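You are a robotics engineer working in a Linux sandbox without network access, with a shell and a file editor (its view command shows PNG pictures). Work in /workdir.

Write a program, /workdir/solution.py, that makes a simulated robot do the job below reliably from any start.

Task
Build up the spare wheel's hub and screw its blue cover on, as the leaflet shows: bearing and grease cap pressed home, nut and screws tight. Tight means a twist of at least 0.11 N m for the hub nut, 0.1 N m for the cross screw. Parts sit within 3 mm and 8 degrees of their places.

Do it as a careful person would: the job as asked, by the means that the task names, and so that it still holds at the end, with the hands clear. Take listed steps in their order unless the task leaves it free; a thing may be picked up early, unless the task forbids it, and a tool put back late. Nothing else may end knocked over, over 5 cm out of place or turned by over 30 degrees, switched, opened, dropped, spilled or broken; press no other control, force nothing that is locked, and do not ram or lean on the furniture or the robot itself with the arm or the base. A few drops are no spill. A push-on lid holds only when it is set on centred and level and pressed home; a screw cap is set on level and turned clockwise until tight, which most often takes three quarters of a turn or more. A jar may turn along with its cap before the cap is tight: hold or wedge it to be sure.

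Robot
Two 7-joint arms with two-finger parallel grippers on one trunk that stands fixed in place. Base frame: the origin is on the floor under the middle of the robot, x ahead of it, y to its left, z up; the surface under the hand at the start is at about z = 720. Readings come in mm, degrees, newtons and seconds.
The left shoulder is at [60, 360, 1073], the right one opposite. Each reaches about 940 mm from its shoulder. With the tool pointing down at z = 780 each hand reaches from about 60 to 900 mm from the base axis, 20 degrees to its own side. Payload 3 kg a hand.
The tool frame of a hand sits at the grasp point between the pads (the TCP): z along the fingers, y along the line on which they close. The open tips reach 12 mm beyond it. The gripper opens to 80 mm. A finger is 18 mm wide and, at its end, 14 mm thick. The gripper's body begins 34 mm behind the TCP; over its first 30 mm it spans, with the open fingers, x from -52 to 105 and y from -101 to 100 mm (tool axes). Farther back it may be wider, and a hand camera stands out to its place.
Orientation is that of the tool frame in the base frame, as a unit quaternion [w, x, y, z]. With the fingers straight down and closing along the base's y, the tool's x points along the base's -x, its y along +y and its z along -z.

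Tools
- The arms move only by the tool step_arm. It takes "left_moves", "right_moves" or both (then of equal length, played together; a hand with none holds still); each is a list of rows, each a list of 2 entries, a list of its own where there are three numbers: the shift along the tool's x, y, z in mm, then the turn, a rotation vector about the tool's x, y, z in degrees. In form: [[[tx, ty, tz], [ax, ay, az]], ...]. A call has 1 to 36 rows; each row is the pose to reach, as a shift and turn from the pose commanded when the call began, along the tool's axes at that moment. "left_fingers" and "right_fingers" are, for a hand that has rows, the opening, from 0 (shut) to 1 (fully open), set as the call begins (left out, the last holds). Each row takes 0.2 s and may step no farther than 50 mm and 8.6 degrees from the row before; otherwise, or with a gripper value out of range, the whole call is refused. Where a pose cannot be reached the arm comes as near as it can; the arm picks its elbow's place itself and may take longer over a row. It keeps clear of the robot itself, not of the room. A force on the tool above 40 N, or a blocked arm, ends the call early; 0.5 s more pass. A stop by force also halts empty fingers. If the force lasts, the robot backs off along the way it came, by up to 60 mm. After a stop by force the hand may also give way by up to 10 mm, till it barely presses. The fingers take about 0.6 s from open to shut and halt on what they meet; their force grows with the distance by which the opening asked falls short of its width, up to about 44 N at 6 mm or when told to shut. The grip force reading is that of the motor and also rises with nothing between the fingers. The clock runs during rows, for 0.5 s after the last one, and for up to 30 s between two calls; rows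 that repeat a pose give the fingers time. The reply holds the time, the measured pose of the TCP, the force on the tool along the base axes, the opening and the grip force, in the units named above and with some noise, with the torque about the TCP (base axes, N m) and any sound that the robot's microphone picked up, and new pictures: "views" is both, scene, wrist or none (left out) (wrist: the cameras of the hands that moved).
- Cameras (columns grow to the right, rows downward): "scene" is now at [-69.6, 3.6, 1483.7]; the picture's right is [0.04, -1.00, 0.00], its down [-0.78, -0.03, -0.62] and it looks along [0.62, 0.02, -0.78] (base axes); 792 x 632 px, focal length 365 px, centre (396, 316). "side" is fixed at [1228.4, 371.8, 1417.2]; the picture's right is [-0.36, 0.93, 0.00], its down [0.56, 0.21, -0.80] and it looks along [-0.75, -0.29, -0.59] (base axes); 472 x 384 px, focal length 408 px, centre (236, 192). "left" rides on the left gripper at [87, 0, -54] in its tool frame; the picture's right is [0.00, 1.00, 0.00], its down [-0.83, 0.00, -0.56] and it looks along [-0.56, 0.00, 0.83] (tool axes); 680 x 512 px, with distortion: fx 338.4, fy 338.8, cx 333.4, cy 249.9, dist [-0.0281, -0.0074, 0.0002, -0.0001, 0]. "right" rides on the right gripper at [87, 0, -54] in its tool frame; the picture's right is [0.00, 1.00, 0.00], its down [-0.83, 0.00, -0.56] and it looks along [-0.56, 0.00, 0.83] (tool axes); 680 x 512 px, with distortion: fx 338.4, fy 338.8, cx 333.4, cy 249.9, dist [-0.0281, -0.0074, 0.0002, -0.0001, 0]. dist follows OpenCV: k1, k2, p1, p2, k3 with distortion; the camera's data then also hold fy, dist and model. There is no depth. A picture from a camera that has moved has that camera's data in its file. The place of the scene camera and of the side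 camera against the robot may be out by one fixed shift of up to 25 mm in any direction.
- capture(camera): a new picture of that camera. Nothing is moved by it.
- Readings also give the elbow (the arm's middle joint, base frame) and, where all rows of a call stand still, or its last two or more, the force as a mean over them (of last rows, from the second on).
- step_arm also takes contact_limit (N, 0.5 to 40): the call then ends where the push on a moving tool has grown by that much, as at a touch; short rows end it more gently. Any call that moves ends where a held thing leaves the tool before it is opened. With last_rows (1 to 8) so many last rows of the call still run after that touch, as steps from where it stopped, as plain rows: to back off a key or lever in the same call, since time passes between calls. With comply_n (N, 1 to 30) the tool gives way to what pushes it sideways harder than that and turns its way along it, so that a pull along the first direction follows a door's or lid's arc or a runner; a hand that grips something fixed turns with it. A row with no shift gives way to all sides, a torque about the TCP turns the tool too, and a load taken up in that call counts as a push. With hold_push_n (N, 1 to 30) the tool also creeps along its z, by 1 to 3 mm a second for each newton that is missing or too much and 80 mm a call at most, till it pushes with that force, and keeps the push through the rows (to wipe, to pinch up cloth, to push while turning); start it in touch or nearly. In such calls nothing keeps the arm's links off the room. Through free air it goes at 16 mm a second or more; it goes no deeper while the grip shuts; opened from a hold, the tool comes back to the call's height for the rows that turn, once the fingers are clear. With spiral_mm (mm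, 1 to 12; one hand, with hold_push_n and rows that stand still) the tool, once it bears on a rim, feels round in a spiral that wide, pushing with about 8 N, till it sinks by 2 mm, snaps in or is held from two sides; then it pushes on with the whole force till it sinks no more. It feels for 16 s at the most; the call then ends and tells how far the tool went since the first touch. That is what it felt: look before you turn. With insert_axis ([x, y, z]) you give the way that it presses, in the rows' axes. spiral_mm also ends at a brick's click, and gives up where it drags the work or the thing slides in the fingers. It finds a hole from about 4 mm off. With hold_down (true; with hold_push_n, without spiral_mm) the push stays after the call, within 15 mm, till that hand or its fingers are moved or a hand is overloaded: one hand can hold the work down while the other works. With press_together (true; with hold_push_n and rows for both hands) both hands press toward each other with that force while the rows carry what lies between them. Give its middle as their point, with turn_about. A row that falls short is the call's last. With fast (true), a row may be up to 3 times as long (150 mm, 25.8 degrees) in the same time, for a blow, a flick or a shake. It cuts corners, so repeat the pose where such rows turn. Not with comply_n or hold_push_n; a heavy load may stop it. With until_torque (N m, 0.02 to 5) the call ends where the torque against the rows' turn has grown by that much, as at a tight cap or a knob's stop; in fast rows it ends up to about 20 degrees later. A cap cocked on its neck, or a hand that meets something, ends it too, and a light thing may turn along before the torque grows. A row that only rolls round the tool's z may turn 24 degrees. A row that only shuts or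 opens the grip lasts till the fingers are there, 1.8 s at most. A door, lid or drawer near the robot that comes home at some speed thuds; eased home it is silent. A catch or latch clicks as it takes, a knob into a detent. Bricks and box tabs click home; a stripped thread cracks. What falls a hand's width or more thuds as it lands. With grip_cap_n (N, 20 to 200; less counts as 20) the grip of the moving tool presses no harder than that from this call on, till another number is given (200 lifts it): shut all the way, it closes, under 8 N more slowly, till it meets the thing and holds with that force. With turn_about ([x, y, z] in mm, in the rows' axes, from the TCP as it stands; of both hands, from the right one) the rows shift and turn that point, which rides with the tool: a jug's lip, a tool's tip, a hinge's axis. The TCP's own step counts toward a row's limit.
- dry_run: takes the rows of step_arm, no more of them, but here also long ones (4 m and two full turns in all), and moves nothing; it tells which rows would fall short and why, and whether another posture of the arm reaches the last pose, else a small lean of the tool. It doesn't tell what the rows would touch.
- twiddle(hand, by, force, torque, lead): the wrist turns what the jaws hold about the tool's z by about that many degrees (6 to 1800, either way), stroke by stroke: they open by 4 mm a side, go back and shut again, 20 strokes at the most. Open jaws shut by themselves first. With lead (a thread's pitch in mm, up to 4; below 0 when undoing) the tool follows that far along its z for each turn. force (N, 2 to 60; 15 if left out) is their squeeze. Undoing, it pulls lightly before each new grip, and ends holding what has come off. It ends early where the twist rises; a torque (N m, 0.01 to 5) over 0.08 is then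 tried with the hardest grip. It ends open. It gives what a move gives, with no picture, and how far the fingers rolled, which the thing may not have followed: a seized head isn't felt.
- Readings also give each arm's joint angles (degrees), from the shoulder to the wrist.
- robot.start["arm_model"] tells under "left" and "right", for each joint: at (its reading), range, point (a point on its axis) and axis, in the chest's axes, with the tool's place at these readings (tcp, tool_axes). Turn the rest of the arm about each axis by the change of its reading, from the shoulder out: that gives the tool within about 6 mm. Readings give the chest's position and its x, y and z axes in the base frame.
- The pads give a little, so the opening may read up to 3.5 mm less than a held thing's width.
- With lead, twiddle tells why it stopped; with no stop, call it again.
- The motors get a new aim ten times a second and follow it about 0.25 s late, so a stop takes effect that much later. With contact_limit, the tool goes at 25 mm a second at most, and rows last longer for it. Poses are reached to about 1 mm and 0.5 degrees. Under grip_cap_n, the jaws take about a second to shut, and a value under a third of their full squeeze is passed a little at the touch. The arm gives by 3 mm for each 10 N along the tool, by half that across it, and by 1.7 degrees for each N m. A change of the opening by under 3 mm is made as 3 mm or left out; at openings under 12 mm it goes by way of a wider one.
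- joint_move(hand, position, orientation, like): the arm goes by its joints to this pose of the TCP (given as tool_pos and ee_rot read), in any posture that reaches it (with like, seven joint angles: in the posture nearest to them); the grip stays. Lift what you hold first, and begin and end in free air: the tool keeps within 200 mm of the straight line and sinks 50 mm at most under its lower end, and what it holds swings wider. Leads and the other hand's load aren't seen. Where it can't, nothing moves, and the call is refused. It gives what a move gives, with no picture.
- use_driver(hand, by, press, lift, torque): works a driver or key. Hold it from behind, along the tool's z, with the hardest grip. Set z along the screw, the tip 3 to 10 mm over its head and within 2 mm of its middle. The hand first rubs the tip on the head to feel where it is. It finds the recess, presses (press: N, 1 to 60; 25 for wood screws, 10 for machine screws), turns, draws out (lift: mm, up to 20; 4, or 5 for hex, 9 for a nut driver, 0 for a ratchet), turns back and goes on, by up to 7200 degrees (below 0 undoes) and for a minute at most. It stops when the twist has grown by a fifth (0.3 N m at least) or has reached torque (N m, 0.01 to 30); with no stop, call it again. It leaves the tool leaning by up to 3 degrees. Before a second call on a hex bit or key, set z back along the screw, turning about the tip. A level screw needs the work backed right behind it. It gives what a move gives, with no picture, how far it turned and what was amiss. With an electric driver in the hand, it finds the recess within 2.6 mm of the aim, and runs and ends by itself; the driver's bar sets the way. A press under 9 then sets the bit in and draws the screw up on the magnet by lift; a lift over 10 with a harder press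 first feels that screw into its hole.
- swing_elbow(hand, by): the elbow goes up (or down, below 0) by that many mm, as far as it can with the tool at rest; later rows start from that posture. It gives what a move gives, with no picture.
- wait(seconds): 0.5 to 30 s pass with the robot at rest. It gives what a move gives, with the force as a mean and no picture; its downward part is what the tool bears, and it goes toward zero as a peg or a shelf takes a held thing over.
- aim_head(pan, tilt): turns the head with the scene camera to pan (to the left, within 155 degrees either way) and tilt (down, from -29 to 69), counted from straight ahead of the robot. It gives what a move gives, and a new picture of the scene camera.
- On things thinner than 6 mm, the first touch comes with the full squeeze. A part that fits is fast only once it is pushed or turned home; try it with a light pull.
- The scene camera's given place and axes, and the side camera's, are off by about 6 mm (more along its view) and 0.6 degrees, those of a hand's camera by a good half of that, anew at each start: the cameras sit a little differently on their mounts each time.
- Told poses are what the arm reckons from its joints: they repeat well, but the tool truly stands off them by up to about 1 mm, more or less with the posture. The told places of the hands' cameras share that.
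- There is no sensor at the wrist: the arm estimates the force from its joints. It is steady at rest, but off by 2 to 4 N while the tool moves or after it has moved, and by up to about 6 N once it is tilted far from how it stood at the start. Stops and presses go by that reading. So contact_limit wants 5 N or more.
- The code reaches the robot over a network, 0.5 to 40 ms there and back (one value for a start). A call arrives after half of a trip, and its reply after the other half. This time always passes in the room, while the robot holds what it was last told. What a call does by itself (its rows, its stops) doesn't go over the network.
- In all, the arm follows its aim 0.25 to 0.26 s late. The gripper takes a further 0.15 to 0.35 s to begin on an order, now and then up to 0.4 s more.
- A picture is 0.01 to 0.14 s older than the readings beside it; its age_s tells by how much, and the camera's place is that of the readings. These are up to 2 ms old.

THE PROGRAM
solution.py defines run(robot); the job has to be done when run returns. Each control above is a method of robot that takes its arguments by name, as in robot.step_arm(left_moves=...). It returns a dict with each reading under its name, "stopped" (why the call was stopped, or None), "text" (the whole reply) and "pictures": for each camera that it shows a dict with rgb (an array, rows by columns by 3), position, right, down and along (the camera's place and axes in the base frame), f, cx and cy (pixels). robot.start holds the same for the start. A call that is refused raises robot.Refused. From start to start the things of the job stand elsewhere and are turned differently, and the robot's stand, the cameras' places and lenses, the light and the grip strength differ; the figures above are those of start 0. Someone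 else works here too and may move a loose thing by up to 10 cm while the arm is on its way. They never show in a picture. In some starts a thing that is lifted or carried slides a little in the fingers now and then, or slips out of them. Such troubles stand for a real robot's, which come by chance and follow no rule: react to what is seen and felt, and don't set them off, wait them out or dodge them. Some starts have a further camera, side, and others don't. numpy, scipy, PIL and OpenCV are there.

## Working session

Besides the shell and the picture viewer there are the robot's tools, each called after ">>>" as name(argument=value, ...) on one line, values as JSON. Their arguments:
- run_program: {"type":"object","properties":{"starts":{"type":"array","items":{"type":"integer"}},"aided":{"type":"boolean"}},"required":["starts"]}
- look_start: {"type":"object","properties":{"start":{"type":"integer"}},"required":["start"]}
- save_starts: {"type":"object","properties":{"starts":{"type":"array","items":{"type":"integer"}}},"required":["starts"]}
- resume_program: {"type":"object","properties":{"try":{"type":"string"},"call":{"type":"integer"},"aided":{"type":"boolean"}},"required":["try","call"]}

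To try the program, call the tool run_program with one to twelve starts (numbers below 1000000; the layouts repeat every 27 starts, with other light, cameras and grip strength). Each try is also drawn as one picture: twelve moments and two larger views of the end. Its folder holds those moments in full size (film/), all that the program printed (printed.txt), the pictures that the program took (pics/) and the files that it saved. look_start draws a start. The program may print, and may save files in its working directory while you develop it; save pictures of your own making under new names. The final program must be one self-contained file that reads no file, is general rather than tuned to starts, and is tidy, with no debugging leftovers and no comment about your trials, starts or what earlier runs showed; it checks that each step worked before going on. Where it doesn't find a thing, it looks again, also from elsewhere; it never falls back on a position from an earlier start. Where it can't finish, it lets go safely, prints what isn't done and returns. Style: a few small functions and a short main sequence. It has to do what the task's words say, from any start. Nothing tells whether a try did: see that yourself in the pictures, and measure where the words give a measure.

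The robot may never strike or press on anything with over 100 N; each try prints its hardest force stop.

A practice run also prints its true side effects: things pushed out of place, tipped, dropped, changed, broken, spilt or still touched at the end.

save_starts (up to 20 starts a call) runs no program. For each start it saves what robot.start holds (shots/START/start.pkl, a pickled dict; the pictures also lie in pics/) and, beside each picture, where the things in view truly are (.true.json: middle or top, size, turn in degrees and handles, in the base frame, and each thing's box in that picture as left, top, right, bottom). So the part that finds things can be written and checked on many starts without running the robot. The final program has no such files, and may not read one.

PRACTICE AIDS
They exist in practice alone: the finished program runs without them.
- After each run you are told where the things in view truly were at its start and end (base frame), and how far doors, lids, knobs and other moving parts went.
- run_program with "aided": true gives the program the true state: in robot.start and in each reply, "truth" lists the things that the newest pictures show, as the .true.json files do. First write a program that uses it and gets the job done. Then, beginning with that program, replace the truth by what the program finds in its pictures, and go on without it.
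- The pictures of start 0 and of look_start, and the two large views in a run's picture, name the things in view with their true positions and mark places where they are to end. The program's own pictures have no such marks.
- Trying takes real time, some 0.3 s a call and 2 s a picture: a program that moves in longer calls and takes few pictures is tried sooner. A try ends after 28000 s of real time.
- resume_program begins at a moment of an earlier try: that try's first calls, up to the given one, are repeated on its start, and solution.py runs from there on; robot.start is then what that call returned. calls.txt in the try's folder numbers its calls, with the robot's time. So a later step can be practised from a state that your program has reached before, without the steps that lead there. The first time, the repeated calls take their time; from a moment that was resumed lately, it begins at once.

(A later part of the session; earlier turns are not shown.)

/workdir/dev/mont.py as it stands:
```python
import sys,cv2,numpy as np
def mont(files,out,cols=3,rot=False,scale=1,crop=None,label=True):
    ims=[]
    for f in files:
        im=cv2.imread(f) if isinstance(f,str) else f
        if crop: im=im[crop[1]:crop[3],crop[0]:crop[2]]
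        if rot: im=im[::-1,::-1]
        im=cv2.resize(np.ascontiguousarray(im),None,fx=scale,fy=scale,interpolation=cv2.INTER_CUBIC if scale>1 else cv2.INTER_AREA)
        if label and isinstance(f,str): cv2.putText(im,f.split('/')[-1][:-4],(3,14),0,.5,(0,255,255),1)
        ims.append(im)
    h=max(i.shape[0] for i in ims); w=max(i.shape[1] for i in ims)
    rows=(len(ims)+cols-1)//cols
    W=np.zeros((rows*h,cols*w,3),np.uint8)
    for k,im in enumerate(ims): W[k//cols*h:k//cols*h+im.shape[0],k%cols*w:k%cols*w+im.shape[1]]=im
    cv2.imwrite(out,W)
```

```bash
cd /workdir; cat src/i_stock.py src/j_fetch.py src/k_hub.py
```

```text
# ---------------------------------------------------------------- keeping track of the parts

STATIONS = ((-50, 310, 0), (70, 310, 0), (170, 290, -60), (275, 285, -150), (270, 415, -110), (160, 425, -90),
            (50, 425, -90), (-60, 425, -70))          # where to look on the board, and the hand's yaw for it


def survey(arm, attempt=0):
    """Looks over the board and the table beside it and lists the parts that are still to be fitted."""
    site, views = arm.site, []
    arm.release(80)
    for x, y, yaw in STATIONS:
        target = site.at(x + (0, 35, -35)[attempt % 3], y, BOARD)
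        yaws = yaw + (0, -35, 35)[attempt % 3] + np.array([0, -25, 25, -50, 50])
        view = arm.look_at(target, 175 + 40 * (attempt // 3), [facing(a, b) for b in (-28, -15, 0) for a in yaws])
        views += [view] if view else []
    site.wood = wood_tint(site, views)
    seats = [(SCREW, site.at(x, y, BOARD + 11)) for x, y in STANDS] + [(WASHER, site.at(*PEG, BOARD + 11))]
    parts = [seated(site, views, kind, place) for kind, place in seats if site.unfitted[kind]]
    parts = [part for part in parts if part.score > .75] + find_driver(site, views)
    wanted = {kind: max(count - sum(part.kind is kind for part in parts), 0) for kind, count in site.unfitted.items()}
    site.parts = parts + find_parts(site, views, wanted, parts)


def parts_of(arm, kind):
    """The known parts of a kind, the easiest first. Looks round if there is none."""
    site = arm.site
    for attempt in range(7):
        parts = [part for part in site.parts if part.kind is kind]
        if parts:
            return sorted(parts, key=lambda part: part.tilt / 50 - min(part.score, 1) - min(site.distance(part.centre) / 40, 1))
        if attempt < 6:
            survey(arm, site.surveys % 6)
            site.surveys += 1
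    raise GiveUp(f'no {kind.name} was found')


def look_for(arm, kind, place, distance=150):
    """Looks from two sides for a part that has come to lie near a place, and adds it to the list."""
    site = arm.site
    yaw = -110 if site.local(place)[0] > 200 else -70 if site.local(place)[1] > 380 else -10
    views = [arm.look_at(place, distance, [facing(yaw + side + a, b) for b in (-28, -15, -40) for a in (0, 25, -25, 50, -50)])
             for side in (25, -25)]
    found = find_parts(site, [view for view in views if view], {kind: 1}, site.parts) if any(views) else []
    site.parts += found
    return found


def still_there(arm, part):
    """Checks a part from where the hand is. In doubt it is looked for anew, and then trusted more."""
    site, heading = arm.site, angle_about(Z, X, part.axis)
    view = arm.look().without([other for other in site.parts if other is not part])
    like = search_pose(site, [view], part.kind, part.centre, (part.tilt,) * 2, level=part.level,
                       headings=(heading - 8, heading + 8))
    sight = unit(part.centre - view.eye)
    shift = np.cross(sight, np.cross(like.centre - part.centre, sight)) * [1, 1, 0]
    rival = 0 if part.level or part.doubts or sight[2] > -.6 else locate(site, [view], part.kind, part.centre).score - .12
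    part.check = (like.score, rival, shift)
    if like.score > max(.6 * min(part.score, 1.2) / (1 + part.doubts), rival) and norm(shift) < 2.5 + part.doubts:
        part.centre = part.centre + .4 * shift
        return True
    site.parts.remove(part)
    for found in look_for(arm, part.kind, part.centre):
        found.doubts = part.doubts + 1 if norm(found.centre - part.centre) < 10 else 0
    return False


# ---------------------------------------------------------------- picking parts up

def take(arm, grasp):
    """Picks a part up, after a last look at it."""
    site, part, kind = arm.site, grasp.part, grasp.part.kind
    site.failures.append(grasp)
    arm.go(grasp.before(50), grasp.R)
    site.failures.pop()
    if not still_there(arm, part):
        raise Retry(f'the {kind.name} lies elsewhere')
    grasp.p = part.centre - grasp.R @ grasp.offset
    near = grasp.before(min(part.centre[2] + part.depth(-Z) + TIP + 5 - grasp.p[2], 40))
    arm.move(near, grasp.R, opening=grasp.opening)
    arm.settle(near, grasp.R)
    site.parts.remove(part)
    site.failures.append(grasp)
    arm.lost = part
    if arm.feel(grasp.p, step=4, force=8) and norm(arm.p - grasp.p) > 2:
        raise Retry(f'a finger met something beside the {kind.name}')
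    arm.settle(grasp.p, grasp.R)
    arm.grip(20 if kind.soft else 200)
    st(arm, '  grip %s sq %d pitch %d w %.1f' % (kind.name, grasp.square, angle_about(grasp.R[:, 1], grasp.R[:, 2], -Z), grasp.width))
    if not (.7 * grasp.width if grasp.square and not kind.soft else grasp.least) < arm.opening < grasp.width + 2:
        raise Retry(f'the fingers missed the {kind.name}')
    arm.held = Grasp(part, arm.p, arm.R, grasp.width, grasp.square)
    arm.held.offset[1] *= not grasp.square
    arm.move(grasp.before(45), grasp.R, step=15)
    site.failures.pop()


def holds(arm, grasp, place, tilt=0., yaws=np.arange(-180, 180, 15), standing=False):
    """Tool poses that bring a part's middle to a place, or stand it there, the best first. tilt None: as it lay."""
    site = arm.site
    lean = angle_about(Y, -Z, grasp.up if tilt is None else grasp.axis)
    R = facing(np.array(yaws), np.sign(lean) * (abs(lean) - (tilt or 0)))
    p = place - R @ grasp.offset
    if standing:
        p[:, 2] = place[2] - (grasp.load() @ R[0, 2]).min()
    others = [part for part in site.parts if part is not grasp.part]
    fixed, loose = np.min([room(site, p + up * Z, R, grasp.opening, others) for up in (0, 30)], axis=0)
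    free = np.flatnonzero((fixed > 2.4) & (loose > 3))
    costs = [arm.effort(p[i], R[i]) + arm.effort(p[i] + 30 * Z, R[i]) + (angle(R[i, :, 0], arm.R[:, 0]) / 90) ** 2
             + (max(10 - fixed[i], 0) / 5) ** 2 for i in free]
    return [(p[i], R[i]) for cost, i in sorted(zip(costs, free)) if np.isfinite(cost)]


def lower(arm, pose, rise, slack, step=2.):
    """Lowers the held part till it bears, feeling round for the opening if it lands more than slack too high."""
    p, R = pose
    arm.go(p + (rise + 20) * Z, R)
    arm.move(p + rise * Z, R)
    arm.settle(p + rise * Z, R, .3)
    for _ in range(2):
        arm.feel(arm.p * [1, 1, 0] + (p[2] - 3) * Z, step)
        if arm.p[2] < p[2] + slack:
            return
        arm.hold(3, hold_push_n=6, spiral_mm=4, insert_axis=(-Z @ arm.R).tolist())
    if arm.p[2] > p[2] + slack:
        raise Retry(f'the {arm.held.part.kind.name} did not go in')


def let_go(arm, rise=40.):
    arm.release(arm.held.opening)
    arm.lost = None
    arm.move(arm.p + rise * Z, step=15)


def free_places(site):
    """Places just over the board with room all round, the roomiest first."""
    places = site.at(0, 0, 0) + grid(np.arange(30, 200, 10), np.arange(270, 380, 10), (BOARD + 1.5,)) @ site.axes.T
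    near = np.min([site.distance(places)] + [part.distance(places) for part in site.parts], axis=0)
    return places[np.argsort(-np.minimum(near, 55) + .05 * norm(places - site.at(90, 330, BOARD)))[:12:3]]


def upright_spot(arm, grasp):
    """A tool pose that stands a grasped part on the board, or a screw in a stand; None if there is none."""
    site, screw = arm.site, grasp.part.kind is SCREW
    places = [site.at(x, y, BOARD + 2) for x, y in STANDS] if screw else free_places(site)
    places = [place for place in places if all(part.distance(place) > 9 for part in site.parts if part is not grasp.part)]
    tilts = () if not grasp.square else (0,) if screw else (0, 15, 30)
    return next((pose for tilt in tilts for place in places for pose in holds(arm, grasp, place, tilt, standing=True)), None)


def righting_grasp(arm, part):
    """A grasp by which a part can be stood upright in the open, or None."""
    for leans in (np.r_[-35:51:5], np.r_[-45:56:5] if part.kind is SCREW else np.r_[-60:76:5]):
        for grasp in islice(grasps(arm, part, leans), 0, 20, 4):
            if upright_spot(arm, grasp):
                return grasp


def lying_spot(arm, grasp):
    """A tool pose that lays a grasped part down as it lay, if it can be where it is easy to right."""
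    poses = [pose for place in free_places(arm.site) for pose in holds(arm, grasp, place, None, standing=True)]
    for p, R in poses[:24:2]:
        if righting_grasp(arm, Part(grasp.part.kind, p + R @ grasp.offset - 1.5 * Z, R @ grasp.axis)):
            return p, R
    if not poses:
        raise GiveUp(f'there is no room to put the {grasp.part.kind.name} down')
    return poses[0]


def set_down(arm):
    """Puts the held part down in the open, upright if the hand can turn it so."""
    grasp, kind = arm.held, arm.held.part.kind
    pose = upright_spot(arm, grasp)
    into_stand = pose and kind is SCREW
    p, R = pose or lying_spot(arm, grasp)
    print('  set down', kind.name, bool(pose), arm.site.local(p).round())
    lower(arm, (p, R), *((12, 4, 1) if into_stand else (8, 20)))
    let_go(arm)
    centre = p + R @ grasp.offset - 2 * Z
    if into_stand:
        arm.site.parts.append(Part(kind, centre, level=BOARD + 11))
    else:
        look_for(arm, kind, centre)


def shifting_grasp(arm, parts):
    """A grasp that improves how one of these parts lies, or moves another out of its way; None if there is none."""
    for plan in (righting_grasp, any_grasp):
        for grasp in filter(None, (plan(arm, part) for part in parts)):
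            return grasp
    for blocked in filter(None, (any_grasp(arm, part, alone=True) for part in parts)):
        hand = hand_points(blocked.p, blocked.R, blocked.opening)
        for other in sorted(arm.site.parts, key=lambda other: other.distance(hand).min()):
            if other is not blocked.part and other.kind is not DRIVER and other.distance(hand).min() < 5:
                for grasp in filter(None, [any_grasp(arm, other)]):
                    return grasp


def fetch(arm, kind, goal, leans=(0,), **options):
    """Takes a part, in several goes if it lies badly. Returns the tool pose that has it upright at the goal."""
    for _ in range(8):
        parts = parts_of(arm, kind)
        direct = (grasp for part in parts if part.tilt < 5 for grasp in islice(grasps(arm, part, leans), 10))
        for grasp in direct:
            if holds(arm, grasp, goal, **options):
                take(arm, grasp)
                for pose in holds(arm, arm.held, goal, **options):
                    return pose
                raise Retry(f'the {kind.name} is not held well')
        grasp = shifting_grasp(arm, parts)
        if grasp:
            take(arm, grasp)
            set_down(arm)
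        else:
            rake_out(arm)
    raise Retry(f'the {kind.name} could not be brought upright')


# ---------------------------------------------------------------- building up the hub

AXLE_TOP = DISC + 41
NUT_PITCH, NUT_FLATS = 1.5, 18.5
SEATS = {BEARING: DISC + 13, SPACER: DISC + 20, SEAL: DISC + 19, WASHER: DISC + 26.5, NUT: DISC + 42, CAP: DISC + 26}


def onto_axle(arm, kind, **options):
    pose = fetch(arm, kind, arm.site.at(0, 0, SEATS[kind]), **options)
    lower(arm, pose, AXLE_TOP + kind.half + 3 - SEATS[kind], 6)


def slide_on(arm, kind):
    onto_axle(arm, kind)
    let_go(arm)
    arm.site.unfitted[kind] -= 1


def press_on(arm, kind, opening):
    """Puts a part on the axle and presses it with both fingertips, harder and harder, till it snaps home."""
    if arm.site.unfitted[kind]:
        arm.snapped = False
        slide_on(arm, kind)
    top = arm.site.at(0, 0, SEATS[kind] + kind.half + TIP)
    arm.move(top + 6 * Z, opening=opening)
    arm.feel(top - 6 * Z, step=1)
    st(arm, 'touch')
    for force in (20, 30):
        if not arm.snapped:
            arm.hold(12, hold_push_n=force)
            st(arm, 'press %d' % force)
    if not arm.snapped:
        arm.move(arm.p - 18 * Z, step=2.5)
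        st(arm, 'press hard')
    arm.move(top + 40 * Z, step=15)
    if not arm.snapped:
        raise Retry(f'the {kind.name} did not snap home')


def wound_back(arm, p):
    """Hand yaws at a place that leave the wrist room for a long clockwise stroke."""
    yaws = np.arange(-180, 180, 15)
    wrists = [arm.postures(p, facing(yaw))[0][:1, 6] for yaw in yaws]
    return [yaw for yaw, wrist in zip(yaws, wrists) if len(wrist) and 65 < wrist[0] < 100]


def take_anew(arm, place, opening, squeeze):
    """Lets go, winds the wrist back by whole sides of a hexagon and grips again at a place."""
    arm.release(opening)
    arm.spin(-60 * max((108 - arm.q[6]) // 60, 0))
    arm.move(place, facing(angle_about(Z, Y, arm.R[:, 1])))
    arm.grip(squeeze)


def screw_nut(arm):
    """Runs the nut down. It is tight when it stands still and its corners force the jaws apart."""
    onto_axle(arm, NUT, yaws=wound_back(arm, arm.site.at(0, 0, AXLE_TOP + 10)))
    st(arm, 'nut touch')
    start, turned = arm.p.copy(), arm.spin(240, hold_push_n=3)
    while turned < 3300:
        take_anew(arm, start - min(turned, 1900) / 360 * NUT_PITCH * Z, 32, 20)
        op = arm.opening
        turned += arm.spin(240 if turned < 1850 else 85)
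        st(arm, 'stroke %d op %.1f q7 %d' % (turned, op, arm.q[6]))
        if turned > 1900 and arm.opening > NUT_FLATS + 1:
            arm.release(32)
            arm.move(start + 40 * Z)
            arm.site.unfitted[NUT] -= 1
            return
    raise GiveUp('the hub nut does not get tight')


def seat_bush(arm, post):
    lower(arm, fetch(arm, BUSH, arm.site.at(*post, DISC + 38), leans=(-20, -10, 0, 10, 20)), 8, 6, step=1)
    st(arm, 'bush')
    let_go(arm)
    arm.site.unfitted[BUSH] -= 1
```

```bash
cd /workdir; cat src/l_cover.py src/m_screws.py src/n_driver.py src/o_rake.py src/y_main.py
```

```text
# ---------------------------------------------------------------- the cover

COVER_REST, FLANGE = BOARD + 25.3, DISC + 45     # the top of the cover's flange as it lies, and on the wheel
KNOB = 29.7                                      # the top of its knob above that
SLOT_EDGES = ((35.5, 16.1), (44.3, 15.5), (55.6, 14.3), (64.3, 13.1))


def cover_rim(centre, view=None):
    return circle(centre - 1.65 * Z, 131.9, 90)


def cover_marks(x, view=None):
    """The holes, slots and knob. x: the middle of the flange's top, and the way that the slots point."""
    centre, R = x[:3], turn(Z, x[3])
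    holes = [circle(centre + R @ [*post, -1.2], 3.4, 12) for post in POSTS]
    slots = [segment(centre + R @ [far, -15, z], centre + R @ [far, 15, z], 8) for far, z in SLOT_EDGES]
    return joined(holes + slots + [circle(centre + (KNOB - 1.2) * Z, 21.2, 24)])


def find_cover(arm, centre, yaws):
    """Looks at the cover from three sides. Returns the middle of its flange and its yaw."""
    for attempt in range(3):
        views = []
        for distance, yaw, pitch in zip((290, 200, 200), yaws, (-30, -15, -10)):
            choices = [facing(yaw + 20 * attempt + change, tip) for tip in (pitch, 0) for change in (0, 25, -25)]
            view = arm.look_at(centre, distance + 30 * attempt, choices)
            if view and not views:
                shifts = grid(*[np.arange(-130, 131, 2)] * 2, (0,))
                centre = centre + best_shift(view.blueness(), cover_rim(centre), shifts, 1.5)[0]
            views += [view] if view else []
        if len(views) > 1:
            centre = fit([view.blueness() for view in views], cover_rim, centre, (3, 3, .5), (8, 5, 3))[0]
            yaw = max(np.arange(-180, 180.), key=lambda a: sum(
                best_shift(view, cover_marks(np.r_[centre, a]), np.zeros((1, 3)), 1.5)[1] for view in views))
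            x, share = fit(views, cover_marks, np.r_[centre, yaw], (2, 2, 2, 2), (4, 3, 2, 2))
            print('  cover', x, share)
            if share > .42:
                return x[:3], x[3]
    raise GiveUp('the cover was not found')


def carry_cover(arm, centre, yaw):
    """Takes the cover by its knob and lowers it onto the bushes."""
    start, end = centre + (KNOB + 2) * Z, arm.site.at(0, 0, FLANGE + KNOB + 2)
    change = (arm.site.yaw - yaw + 180) % 360 - 180
    hand = min(np.arange(-60, 121, 15), key=lambda a: arm.effort(start, facing(a)) + arm.effort(end, facing(a + change)))
    arm.go(start + 35 * Z, facing(hand))
    arm.move(start + 16 * Z, opening=70)
    arm.settle(start + 16 * Z, facing(hand))
    if arm.feel(start, step=4, force=8) and arm.p[2] > start[2] + 2:
        raise Retry('a finger met the cover')
    arm.settle(start, facing(hand), .3)
    arm.grip()
    if not 40 < arm.opening < 49:
        raise Retry('the fingers missed the knob')
    offset = (arm.p - start) * [1, 1, 0] - arm.R[:, 1] * ((arm.p - start) @ arm.R[:, 1])
    end, R = end + turn(Z, change) @ offset, turn(Z, change) @ arm.R
    arm.held = Grasp(Part(COVER, centre), arm.p, arm.R, 50)
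    rise = 5 if norm(end - start) < 10 else 35
    arm.move(np.r_[start[:2], end[2] + rise], step=15)
    arm.move(end + rise * Z, R, step=25)
    arm.move(end + 3 * Z, R, step=10)
    arm.settle(end + 3 * Z, R, .5, lever=100)
    print('  cover over', arm.p - end, Rot.from_matrix(arm.R @ R.T).as_rotvec(degrees=True))
    arm.feel(arm.p - 10 * Z, step=1.5, force=8)
    print('  cover down', arm.p - end, Rot.from_matrix(arm.R @ R.T).as_rotvec(degrees=True))
    let_go(arm)


def fit_cover(arm, other):
    site = arm.site
    park(other)
    centre, yaw = find_cover(arm, site.at(15, -365, COVER_REST), (0, 60, -30))
    for allowed in (.7, .8, 1., 1.2, 1.5):
        carry_cover(arm, centre, yaw)
        centre, yaw = find_cover(arm, site.at(0, 0, FLANGE), (0, 70, 140))
        holes = [centre + turn(Z, yaw) @ [*post, 0] - site.at(*post, FLANGE) for post in POSTS]
        if norm(np.array(holes)[:, :2]).max() < allowed:
            for hand in (arm, other):
                hand.site.fitted = [Part(COVER, hand.site.at(0, 0, FLANGE))]
            return park(arm)
    raise GiveUp('the cover does not line up with the posts')


def park(arm):
    arm.go(arm.site.at(-40, 345 if arm.side == 'left' else -480, 1080), facing())


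# ---------------------------------------------------------------- the screws

def start_screw(arm, post):
    """Puts a screw through the cover and runs it down with the fingers till its head bears."""
    hole = arm.site.at(*post, FLANGE)
    lower(arm, fetch(arm, SCREW, hole - 1.5 * Z), 16, 4, step=1.5)
    st(arm, 'screw in')
    start, turned = arm.p.copy(), arm.spin(270)
    while turned < 2000:
        take_anew(arm, np.r_[start[:2], max(start[2] - turned / 360, hole[2] + TIP + 1.5)], 14, 200)
        turned += arm.spin(300)
        st(arm, 'stroke %d' % turned); print(seen(arm, SCREW))
    arm.release(14)
    arm.move(start + 40 * Z)
    arm.site.unfitted[SCREW] -= 1


# ---------------------------------------------------------------- the screwdriver

MEETING = np.array([560., 40., 1060.])        # where its collar is when one hand holds it for the other
HANDLE, BLADE = 33.5, 5.                      # their widths


def reach_in(arm, p, R, width):
    """Comes along the tool's z and grips the screwdriver, which the other hand holds."""
    arm.release(width + 25)
    arm.go(p - 70 * R[:, 2], R)
    arm.move(p - 30 * R[:, 2], R)
    arm.settle(p - 30 * R[:, 2], R)
    if not arm.feel(p, step=4, force=8) or norm(arm.p - p) < 3:
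        arm.settle(p, R)
        arm.grip()
        st(arm, 'reach in')
        if .6 * width < arm.opening < width + 3:
            return
    draw_back(arm)
    raise Retry(f'the {arm.side} hand missed the screwdriver')


def draw_back(arm):
    arm.release(arm.opening + 25)
    arm.move(arm.p - 70 * arm.R[:, 2], step=20)


def change_grip(left, right, height, R):
    """The right hand holds the screwdriver upright by its blade while the left grips it anew, this far above its collar."""
    grasp, driver, slant = left.held, Part(DRIVER, MEETING), turn(X, 45.) @ frame(-Z, -Y)
    upright = frame(Y, Z) @ frame(grasp.flat, grasp.axis).T
    left.go(MEETING - upright @ grasp.offset, upright)
    reach_in(right, MEETING - 32 * Z, frame(-Z, Y), BLADE)
    draw_back(left)
    left.site.parts.append(driver)
    left.go(MEETING + 60 * Z - 140 * slant[:, 2], slant)
    reach_in(left, MEETING + height * Z, R, HANDLE)
    left.site.parts.remove(driver)
    left.held = Grasp(driver, left.p, left.R, HANDLE)
    left.held.flat = Y @ left.R
    draw_back(right)
    park(right)


def take_driver(left, right):
    site = left.site
    part = parts_of(left, DRIVER)[0]
    others = [other for other in site.parts if other is not part]
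    for along, roll in ((50, 0), (50, 15), (35, 0), (35, 15), (0, 0), (0, 15), (0, -15)):
        R = frame(-part.axis, -Z) @ turn(X, roll)
        grasp = Grasp(part, part.centre + along * part.axis + Z, R, HANDLE)
        if min(room(site, grasp.p, R, grasp.opening, others)) > 3 and np.isfinite(left.effort(grasp.before(50), R)):
            print('  driver grasp', along, roll)
            take(left, grasp)
            left.held.flat, left.site.driver_grasp = -Z, grasp
            st(left, 'driver')
            return change_grip(left, right, 67, frame(-X, -Z))
    raise GiveUp('the screwdriver is out of reach')


def find_tip(view, p, R, guess, reach):
    """The blade's tip in the tool's axes, by the four sides of its black end, and how clear the faintest is."""
    offsets = guess + grid(*[np.arange(-reach, reach, .2)] * 2, (0,))
    sides = ((grid((-2.5, -1.7, -.9), (-3,), (0,)), -Y), (grid((-2.5, -1.7, -.9), (3,), (0,)), Y),
             (grid((0,), (-2, -1.2, 1.2, 2), (0,)), X), (grid((-2.7,), (-1, 0, 1), (0,)), -X))

    def light(points):
        return sample(view.log.mean(2), view.project(p + (offsets[:, None] + points) @ R.T)).mean(1)
    steps = np.array([light(side + .7 * out) - light(side - .7 * out) for side, out in sides])
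    best = (np.sign(steps) * np.sqrt(np.abs(steps))).sum(0).argmax()
    return offsets[best], steps[:, best].min()


def find_head(view, place):
    """The middle of a screw's head, which is not blue, near a place on the cover."""
    def rim(x, view=None):
        return circle(x - 2.5 * Z, 5., 24)
    place = place + best_shift(view.blueness(), rim(place), grid(*[np.arange(-5, 5, .5)] * 2, (0,)), 1)[0]
    return fit([view.blueness()], rim, place, (1, 1, .01), (2, 2))


def aim_driver(arm, post):
    """Measures a screw's head and the driver's tip, and brings the tip over the head. Returns both."""
    grasp, R = arm.held, facing(40)
    head = arm.site.at(*post, FLANGE + 4.5)
    tip = grasp.offset + BLADE_TIP * grasp.axis
    arm.go(head + 15 * Z + 18 * unit(arm.site.at(0, 0, head[2]) - head) - R @ tip, R)
    view = arm.look()
    head, share = find_head(view, head)
    found, clear = find_tip(view, arm.p, arm.R, tip, 7)
    print('  head', arm.site.local(head), share, 'tip', found, clear)
    if clear > 0:
        tip, grasp.axis = found, -unit(found)
        grasp.offset = tip - BLADE_TIP * grasp.axis
    arm.move(head + 7 * Z - R @ tip, R)
    arm.settle(head + 7 * Z - R @ tip, R, .4, lever=tip[2])
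    return head, tip


def draw_out(arm, tip):
    """Lifts the driver out of a screw's head, turning it back while the twist wedges it there."""
    top = arm.p[2] + 18
    for _ in range(8):
        if abs(arm.moment[2]) < .25 and not arm.feel(arm.p + (top - arm.p[2]) * Z, force=10):
            return
        arm.rows([[np.zeros(3), -2 * Z]] * 2, turn_about=tip.tolist())
        st(arm, '  back')
    raise GiveUp('the screwdriver is stuck in a screw')


def tighten(arm, post):
    """Drives a screw till the twist rises with the tip deep in its head."""
    for _ in range(5):
        head, tip = aim_driver(arm, post)
        arm.read(arm.robot.use_driver(hand=arm.side, by=2400, press=12, lift=4, torque=.35))
        depth = head[2] - (arm.p + arm.R @ tip)[2]
        st(arm, 'driven %.1f' % depth)
        tight = 'twist has grown' in str(arm.stopped) and depth > 2.5
        draw_out(arm, tip)
        print('  ', seen(arm, SCREW))
        if tight:
            return
    raise GiveUp('a screw does not get tight')


def lay_driver_back(left, right):
    grasp = left.site.driver_grasp
    left.go(left.p + 60 * Z, left.R)
    change_grip(left, right, -grasp.offset @ grasp.axis, frame(-Z, -Y))
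    lower(left, (grasp.p, grasp.R), 12, 20)
    st(left, 'laid')
    let_go(left)
    park(left)


# ---------------------------------------------------------------- parts that the fingers cannot reach

LANE = WALL - 7.5                             # where the blade's tip runs in the gap between the board and the wall


def tip_of(arm):
    return arm.held.offset + BLADE_TIP * arm.held.axis


def set_tip(arm, tip):
    arm.held.axis = -unit(tip)
    arm.held.offset = tip - BLADE_TIP * arm.held.axis


def measure_tip(arm):
    """Finds the held driver's length by touching the board, and its tip in a picture."""
    place, R, tip = free_places(arm.site)[0] * [1, 1, 0] + BOARD * Z, facing(0), tip_of(arm)
    arm.go(place + 25 * Z - R @ tip, R)
    arm.move(place + 6 * Z - R @ tip, R, step=10)
    if arm.feel(place - 6 * Z - R @ tip, step=1):
        st(arm, 'tip touch')
        tip[2] = arm.p[2] - BOARD + .3
    arm.move(arm.p + 12 * Z)
    found, clear = find_tip(arm.look(), arm.p, arm.R, tip, 7)
    print('  tip', found, clear)
    set_tip(arm, found if clear > 0 else tip)


def blade_points(tip, way):
    return tip[..., None, :] - np.arange(2., 100, 3)[:, None] * way[..., None, :]


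def blade_clearance(parts, tips, way):
    blade = blade_points(tips, way)
    return np.min([part.distance(blade).min(-1) for part in parts] + [np.full(blade.shape[:-2], 50.)], axis=0) - 2.5


def in_gap(site, part):
    x, y, _ = site.local(part.centre)
    return x < BOARD_END + 8 and y > BOARD_SIDE


def gap_stroke(site, part):
    """Tip places and blade directions that sweep a part along the gap and out at the board's end."""
    x, straight = site.local(part.centre)[0], site.axes @ tilted(132, 90)
    while blade_clearance(site.parts, site.at(x, LANE, TABLE + 1.5), straight) < 4 and x > -200:
        x -= 3
    stations = [(x, LANE, 90), (max(x, 150), LANE, 90), (BOARD_END + 10, LANE, 70), (BOARD_END + 20, LANE, 55),
                (BOARD_END + 50, LANE - 20, 55)]
    return [(site.at(x, y, TABLE + 1.5), site.axes @ tilted(132, heading)) for x, y, heading in stations]


def blade_pose(arm, tip, way):
    R = frame(Z, way)
    return tip - R @ tip_of(arm), R


def stroke(arm, stations):
    """Sets the blade in at the first station and moves it through the others, till something resists."""
    p, R = blade_pose(arm, *stations[0])
    arm.go(p + 45 * Z, R)
    arm.move(p + 15 * Z, R, step=15)
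    arm.settle(p + 15 * Z, R, .5, lever=180)
    free = not arm.feel(p, force=7)
    for tip, way in stations[1:]:
        p0,R0=blade_pose(arm, tip, way); n=int(norm(p0-arm.p)/45)+1; a=arm.p+arm.R@tip_of(arm); w=arm.R[:,2]
        for i in range(n):
            free = free and arm.move(*blade_pose(arm, a+(tip-a)*(i+1)/n, unit(w+(way-w)*(i+1)/n)), step=5, contact_limit=8)
            watch(arm)
            if not free: break
        if not free: break
    arm.move(arm.p - 3 * arm.site.axes[:, 0] + 45 * Z, step=15)


def rake_out(arm):
    site = arm.site
    take_driver(arm, arm.other)
    measure_tip(arm)
    for part in sorted([part for part in site.parts if in_gap(site, part)], key=lambda part: -part.centre[0]):
        print('RAKE', part.kind.name, site.local(part.centre).round(), part.tilt)
        stations = gap_stroke(site, part)
        site.parts.remove(part)
        stroke(arm, stations)
    raise GiveUp('raked')


# ---------------------------------------------------------------- the job

def measure_wheel(left, right):
    pictures = left.robot.start['pictures']
    centre, _ = max((find_wheel(View(pictures[name])) for name in ('scene', 'left', 'right')), key=lambda found: found[1])
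    centre[2] = DISC
    learn_site(right, centre.copy())
    park(right)
    leaflet = find_leaflet(View(left.robot.capture(camera='scene')['pictures']['scene']))
    learn_site(left, centre.copy())
    left.site.leaflet = right.site.leaflet = leaflet
    print('  leaflet', leaflet)


def recover(arm):
    """Gets the hand clear and empty after a step went wrong."""
    if not arm.held:
        arm.release(min(arm.opening + 8, 80))
    if arm.p[2] < FLANGE + 60:
        arm.move(arm.p + 40 * Z, step=15)
    if arm.held and arm.held.part.kind is DRIVER:
        raise GiveUp('driver trouble')
    if arm.held:
        set_down(arm)
    elif arm.lost:
        part, arm.lost = arm.lost, None
        look_for(arm, part.kind, part.centre)


def persist(step, arm, *details):
    """Does a step, and does it again if it goes wrong."""
    for attempt in range(8):
        try:
            if attempt:
                recover(arm)
            return step(arm, *details)
        except Retry as trouble:
            print(f'{trouble}: trying again')
    raise GiveUp('it went wrong too often')


def steps(left, right):
    return [('measure the wheel', measure_wheel, left, right),
            ('press the bearing in', press_on, left, BEARING, 16),
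            ('put the spacer on', slide_on, left, SPACER),
            ('put the dust seal on', slide_on, left, SEAL),
            ('put the washer on', slide_on, left, WASHER),
            ('tighten the hub nut', screw_nut, left),
            ('press the grease cap on', press_on, left, CAP, 20),
            *[(f'seat bush {i + 1}', seat_bush, left, post) for i, post in enumerate(POSTS)],
            ('fit the cover', fit_cover, right, left),
            *[(f'put screw {i + 1} in', start_screw, left, post) for i, post in enumerate(POSTS)],
            ('take the screwdriver', take_driver, left, right),
            *[(f'tighten screw {i % 4 + 1}', tighten, left, post) for i, post in enumerate(2 * POSTS)],
            ('lay the screwdriver back', lay_driver_back, left, right)]
```

```bash
cd /workdir; cat dev/x3.py dev/e12.py dev/e14.py; cat dev/off.py; cat dev/sub.py
```

```text
import pickle; cv2.setNumThreads(1)
try:
    import threadpoolctl; threadpoolctl.threadpool_limits(1)
except ImportError: pass
np.set_printoptions(suppress=True,precision=2,linewidth=200)
STD=('time_s','tool_pos','ee_rot','_force','mean force','_moment','_opening','joint angles','_elbow','chest','head pan','joints allow','stops so far')
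def extra(r): return ' ; '.join(l[:90] for l in r['text'].split('\n') if not any(k in l.split(':')[0] for k in STD))
def st(A,tag): print(tag,'t',A.reply['time_s'],A.p.round(1),'F',A.force,'M',A.moment,'op',A.opening,'|',extra(A.reply))
def things(r):
    t=r['truth']; return t if isinstance(t,list) else t['things']
def tell(A,names):
    r=A.robot.capture(camera=A.side)
    T=[t for t in things(r) if t['name'] in names]
    print('   truth',[(t['name'],t['centre'],t['tilt'],t['yaw']) for t in T]); return T
def must(ok):
    if not ok: raise GiveUp('move failed')
def setup(robot,k=7,c=(437.4,214.5)):
    if 'arm_model' not in robot.start:
        d=pickle.load(open('/workdir/shots/%d/start.pkl'%k,'rb')); robot.start['arm_model']=d['arm_model']
    L=Arm(robot,'left'); R=Arm(robot,'right'); S=L.site=R.site=Site(np.r_[c[:2],DISC]); return L,R,S
KINDS={'ball bearing':BEARING,'spacer':SPACER,'dust seal':SEAL,'axle washer':WASHER,'hub nut':NUT,'grease cap':CAP,'rubber bush':BUSH,'cross screw':SCREW,'cross screwdriver':DRIVER,'blue cover':COVER}
def chatty(robot):
    jm=robot.joint_move
    def wrapped(**k):
        try: return jm(**k)
        except robot.Refused as e: print('REFUSED',str(e)[:200],np.round(k['position']),np.round(k['like'])); raise
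    robot.joint_move=wrapped

LOG=[]; TAG=['']
def record():
    def look(self):
        r=self.robot.capture(camera=self.side); pic=r['pictures'][self.side]
        LOG.append(dict(tag=TAG[0],side=self.side,pic={**pic,'rgb':cv2.imencode('.png',pic['rgb'])[1]},opening=self.opening,p=self.p,R=self.R,q=self.q,mount=self.mount,truth=things(r) if 'truth' in r else None,n=len(LOG)))
        return View(pic,self.mount,self.opening)
    Arm.look=look
def dump(**k): pickle.dump(dict(log=LOG,**k),open('data.pkl','wb'))

import builtins
OUT=[]
def print(*a,show=False):
    with open('log.txt','a') as f: builtins.print(*a,file=f)
    if show: builtins.print(*a)
NCALL=[0]; LIMIT=[2500]
def counted(robot):
    for name in ('step_arm','capture','joint_move','use_driver','wait','aim_head','twiddle','dry_run','swing_elbow'):
        def wrap(fn):
            def g(**k):
                r=fn(**k); NCALL[0]+=1; s=str(r.get('stopped'))
                if NCALL[0]>LIMIT[0]: raise GiveUp('too many calls')
                if s!='None' and not ('as much as was' in s or 'it sank' in s) :
                    side=k.get('hand') or ('left' if 'left_moves' in k else 'right')
                    import traceback; print('STOP call',NCALL[0],s[:80],side,r[side+'_tool_pos'],r[side+'_force'],r[side+'_joint angles'],'>'.join(f.name for f in traceback.extract_stack()[-8:-1]))
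                return r
            return g
        setattr(robot,name,wrap(getattr(robot,name)))
def plain(o):
    if isinstance(o,Kind): return ('KIND',o.name)
    if isinstance(o,(Part,Grasp,Site)): return ('OBJ',type(o).__name__,{k:plain(v) for k,v in o.__dict__.items() if k not in ('views','check')})
    if isinstance(o,list): return [plain(v) for v in o]
    if isinstance(o,dict): return ('DICT',[(plain(k),plain(v)) for k,v in o.items()])
    return o
def rich(o):
    if isinstance(o,list): return [rich(v) for v in o]
    if isinstance(o,tuple) and o and isinstance(o[0],str):
        if o[0]=='KIND': return [k for k in globals().values() if isinstance(k,Kind) and k.name==o[1]][0]
        if o[0]=='DICT': return {rich(k):rich(v) for k,v in o[1]}
        x=Site(np.zeros(3)) if o[1]=='Site' else object.__new__(globals()[o[1]]); x.__dict__.update({k:rich(v) for k,v in o[2].items()})
        if o[1]=='Part': x.doubts=getattr(x,'doubts',0)
        return x
    return o
def checkpoint(name,L,R,**more):
    L.site.failures=[]
    L.hold()
    pickle.dump(dict(call=NCALL[0],model={k:L.robot.start[k] for k in ('arm_model','chest position','chest axes')},arms=[dict(mount=A.mount,site=plain(A.site),held=plain(A.held)) for A in (L,R)],**more),open('ck_%s.pkl'%name,'wb')); print('CHECKPOINT',name,'call',NCALL[0])
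def restore(robot,path):
    d=pickle.load(open('/workdir/runs/'+path,'rb')); robot.start.update(d['model']); NCALL[0]=d.get('call',0); A=[Arm(robot,'left'),Arm(robot,'right')]
    for a,s in zip(A,d['arms']): a.mount,a.site,a.held=s['mount'],rich(s['site']),rich(s['held'])
    return *A,d
def nearest_truth(part,T):
    T=[t for t in T if KINDS.get(t['name']) is part.kind]
    return min(T,key=lambda t:norm(part.centre-t['centre'])) if T else None
def seen(A,kind,tag='placed'):
    TAG[0]=tag; A.look(); T=LOG[-1]['truth']; TAG[0]='other'
    return T and [(A.site.local(np.array(t['centre'])).round(1).tolist(),t['tilt'],t['yaw']) for t in T if KINDS.get(t['name']) is kind and t['centre'][2]>775]
def trace():
    global still_there,survey,look_for
    la,sv,lf=still_there,survey,look_for
    def err(p):
        T=[t for l in LOG[-3:] for t in l['truth'] or []]; t=T and nearest_truth(p,T)
        return '%s(%d,%d|%d|%.2f)'%(p.kind.name.split()[-1],*SITE[0].local(p.centre)[:2],p.tilt,p.score)+(' err %s/%d'%((p.centre-t['centre']).round(1),t['tilt']) if t else '')
    def still_there(arm,part):
        SITE[0]=arm.site; TAG[0]='again'; f=la(arm,part); TAG[0]='other'
        print('  again t',arm.reply['time_s'],f,err(part),'%.2f %.2f'%part.check[:2],part.check[2][:2].round(1)); return f
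    def look_for(arm,kind,place,*a):
        SITE[0]=arm.site; TAG[0]='for'; f=lf(arm,kind,place,*a); TAG[0]='other'; print('  look_for',kind.name,arm.site.local(place).round(),[err(p) for p in f]); return f
    def survey(arm,attempt=0):
        TAG[0]='parts'; n=len(LOG); sv(arm,attempt); TAG[0]='other'; print('  survey',len(LOG)-n,'t',arm.reply['time_s'],' '.join('%s(%d,%d|%d|%.2f)'%(p.kind.name.split()[-1],*arm.site.local(p.centre)[:2],p.tilt,p.score) for p in arm.site.parts))
SITE=[None]
FROM='040_start7/ck_12.pkl'; UNTIL=99; BUDGET=400; STRICT=True
def run(robot):
    record(); chatty(robot); counted(robot); trace()
    if FROM: L,R,d=restore(robot,FROM); first=d['step']
    else: L,R,first=Arm(robot,'left'),Arm(robot,'right'),0
    LIMIT[0]=NCALL[0]+BUDGET
    try:
        for i,(name,*step) in list(enumerate(steps(L,R)))[first:UNTIL]:
            TAG[0]='wheel' if i==0 else 'other'
            step[0](*step[1:]) if STRICT else persist(*step)
            kind=[k for k in step if isinstance(k,Kind)] or {screw_nut:[NUT],seat_bush:[BUSH],start_screw:[SCREW]}.get(step[0])
            print('DONE',name,'t',L.reply['time_s'],seen(L,kind[0]) if kind else '')
            checkpoint(str(i+1),L,R,step=i+1)
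    except (GiveUp,Retry) as e: print('GIVEUP',name,e,show=True)
    finally: dump(left=(L.site.origin,L.site.yaw,L.mount))
FROM=None
def watch(A):
    TAG[0]='rake'; A.look(); T=LOG[-1]['truth']; TAG[0]='other'; S=A.site
    print('   tip',S.local(A.p+A.R@tip_of(A)).round(1),'F',A.force,str(A.stopped)[:40],' '.join('%s(%d,%d,%d|%d,%d)'%(t['name'].split()[-1][:4],*(S.local(np.array(t['centre']))-[0,0,700]).round(),t['tilt'],t['yaw']) for t in T if t['name'] in KINDS and S.local(np.array(t['centre']))[1]>425))
def dump_in(arm,kind,i):
    site=arm.site
    lower(arm,fetch(arm,kind,site.at(*POSTS[i],DISC+38),leans=(-20,-10,0,10,20)),8,6,step=1); let_go(arm); site.unfitted[kind]-=1
def run(robot):
    record(); chatty(robot); counted(robot); trace()
    if FROM: L,R,d=restore(robot,FROM); first=d['step']
    else: L,R,first=Arm(robot,'left'),Arm(robot,'right'),0
    L.other,R.other=R,L; LIMIT[0]=NCALL[0]+600
    def edge(L):
        for i in range(3):
            P=[p for p in L.site.parts if p.kind in (BUSH,SCREW) and 440<L.site.local(p.centre)[1]<460 and L.site.local(p.centre)[0]<230]
            if not P: break
            g=shifting_grasp(L,P); take(L,g); set_down(L)
    def seal(L):
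        p=parts_of(L,SEAL)[0]
        if L.site.local(p.centre)[1]>430 and any_grasp(L,p): slide_on(L,SEAL)
    S=[('wheel',measure_wheel,L,R),('seal',seal,L),('cap',slide_on,L,CAP),('edge',edge,L),('rake',rake_out,L)]
    try:
        for i,(name,*step) in list(enumerate(S))[first:]:
            TAG[0]='wheel' if i==0 else 'other'
            persist(*step); print('DONE',name,'t',L.reply['time_s'])
            checkpoint(str(i+1),L,R,step=i+1)
    except (GiveUp,Retry) as e: print('GIVEUP',name,e,show=True)
    finally: dump(left=(L.site.origin,L.site.yaw,L.mount))
import pickle,time,glob,sys
for f in sorted(glob.glob('/workdir/src/[a-y]*.py')): exec(compile(open(f).read(),f,'exec'))
np.set_printoptions(suppress=True,precision=1,linewidth=200)
class Fake:
    def __init__(s,k): s.start=pickle.load(open(f'/workdir/shots/{k}/start.pkl','rb'))
def arms(k,c):
    r=Fake(k); L=Arm(r,'left'); R=Arm(r,'right'); S=L.site=R.site=Site(np.r_[c[:2],DISC]); return L,R,S

def load(path):
    d=pickle.load(open(path,'rb'))
    for l in d['log']: l['pic']['rgb']=cv2.imdecode(l['pic']['rgb'],1)
    return d
def views(d,tag,side='left',mount=None): return [View(l['pic'],l['mount'] if mount is None else mount,l['opening']) for l in d['log'] if l['tag']==tag and l['side']==side]
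def truths(d):
    out=[]
    for l in d['log']:
        for t in l['truth'] or []:
            if not any(o['name']==t['name'] and norm(np.subtract(o['centre'],t['centre']))<6 for o in out): out.append(t)
    return out
def draw(v,P,s=2,col=(0,255,0),im=None):
    if im is None: im=cv2.resize(v.picture['rgb'][:,:,::-1],None,fx=s,fy=s,interpolation=cv2.INTER_CUBIC)
    for p in (P if np.iscomplexobj(P) else v.project(P)).ravel(): cv2.circle(im,(int(round((p.real+.5)*s-.5)),int(round((p.imag+.5)*s-.5))),0 if s<4 else 1,col,-1)
    return im
sys.path.insert(0,'/workdir/dev')
from mont import mont
_x=open('/workdir/dev/x3.py').read(); exec(_x[_x.index('def rich'):_x.index('def checkpoint')]); exec(_x[_x.index('KINDS='):_x.index('def chatty')])
def from_ck(path):
    d=pickle.load(open('/workdir/runs/'+path,'rb')); r=Fake(int(path.split('start')[1].split('/')[0])%27); r.start.update(d['model']); A=[Arm(r,'left'),Arm(r,'right')]
    for a,s in zip(A,d['arms']): a.mount,a.site,a.held=s['mount'],rich(s['site']),rich(s['held'])
    return A
def sub(f,*pairs):
    f=f if '/' in f else '/workdir/src/'+f
    s=open(f).read()
    for a,b in zip(pairs[::2],pairs[1::2]):
        assert a in s,(f,a)
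        s=s.replace(a,b)
    open(f,'w').write(s)
def cut(f,a,b,new):
    "replace from a up to (not including) b; b None = to the end"
    f=f if '/' in f else '/workdir/src/'+f
    s=open(f).read(); i=s.index(a); j=len(s) if b is None else s.index(b,i+1)
    open(f,'w').write(s[:i]+new+s[j:])
```

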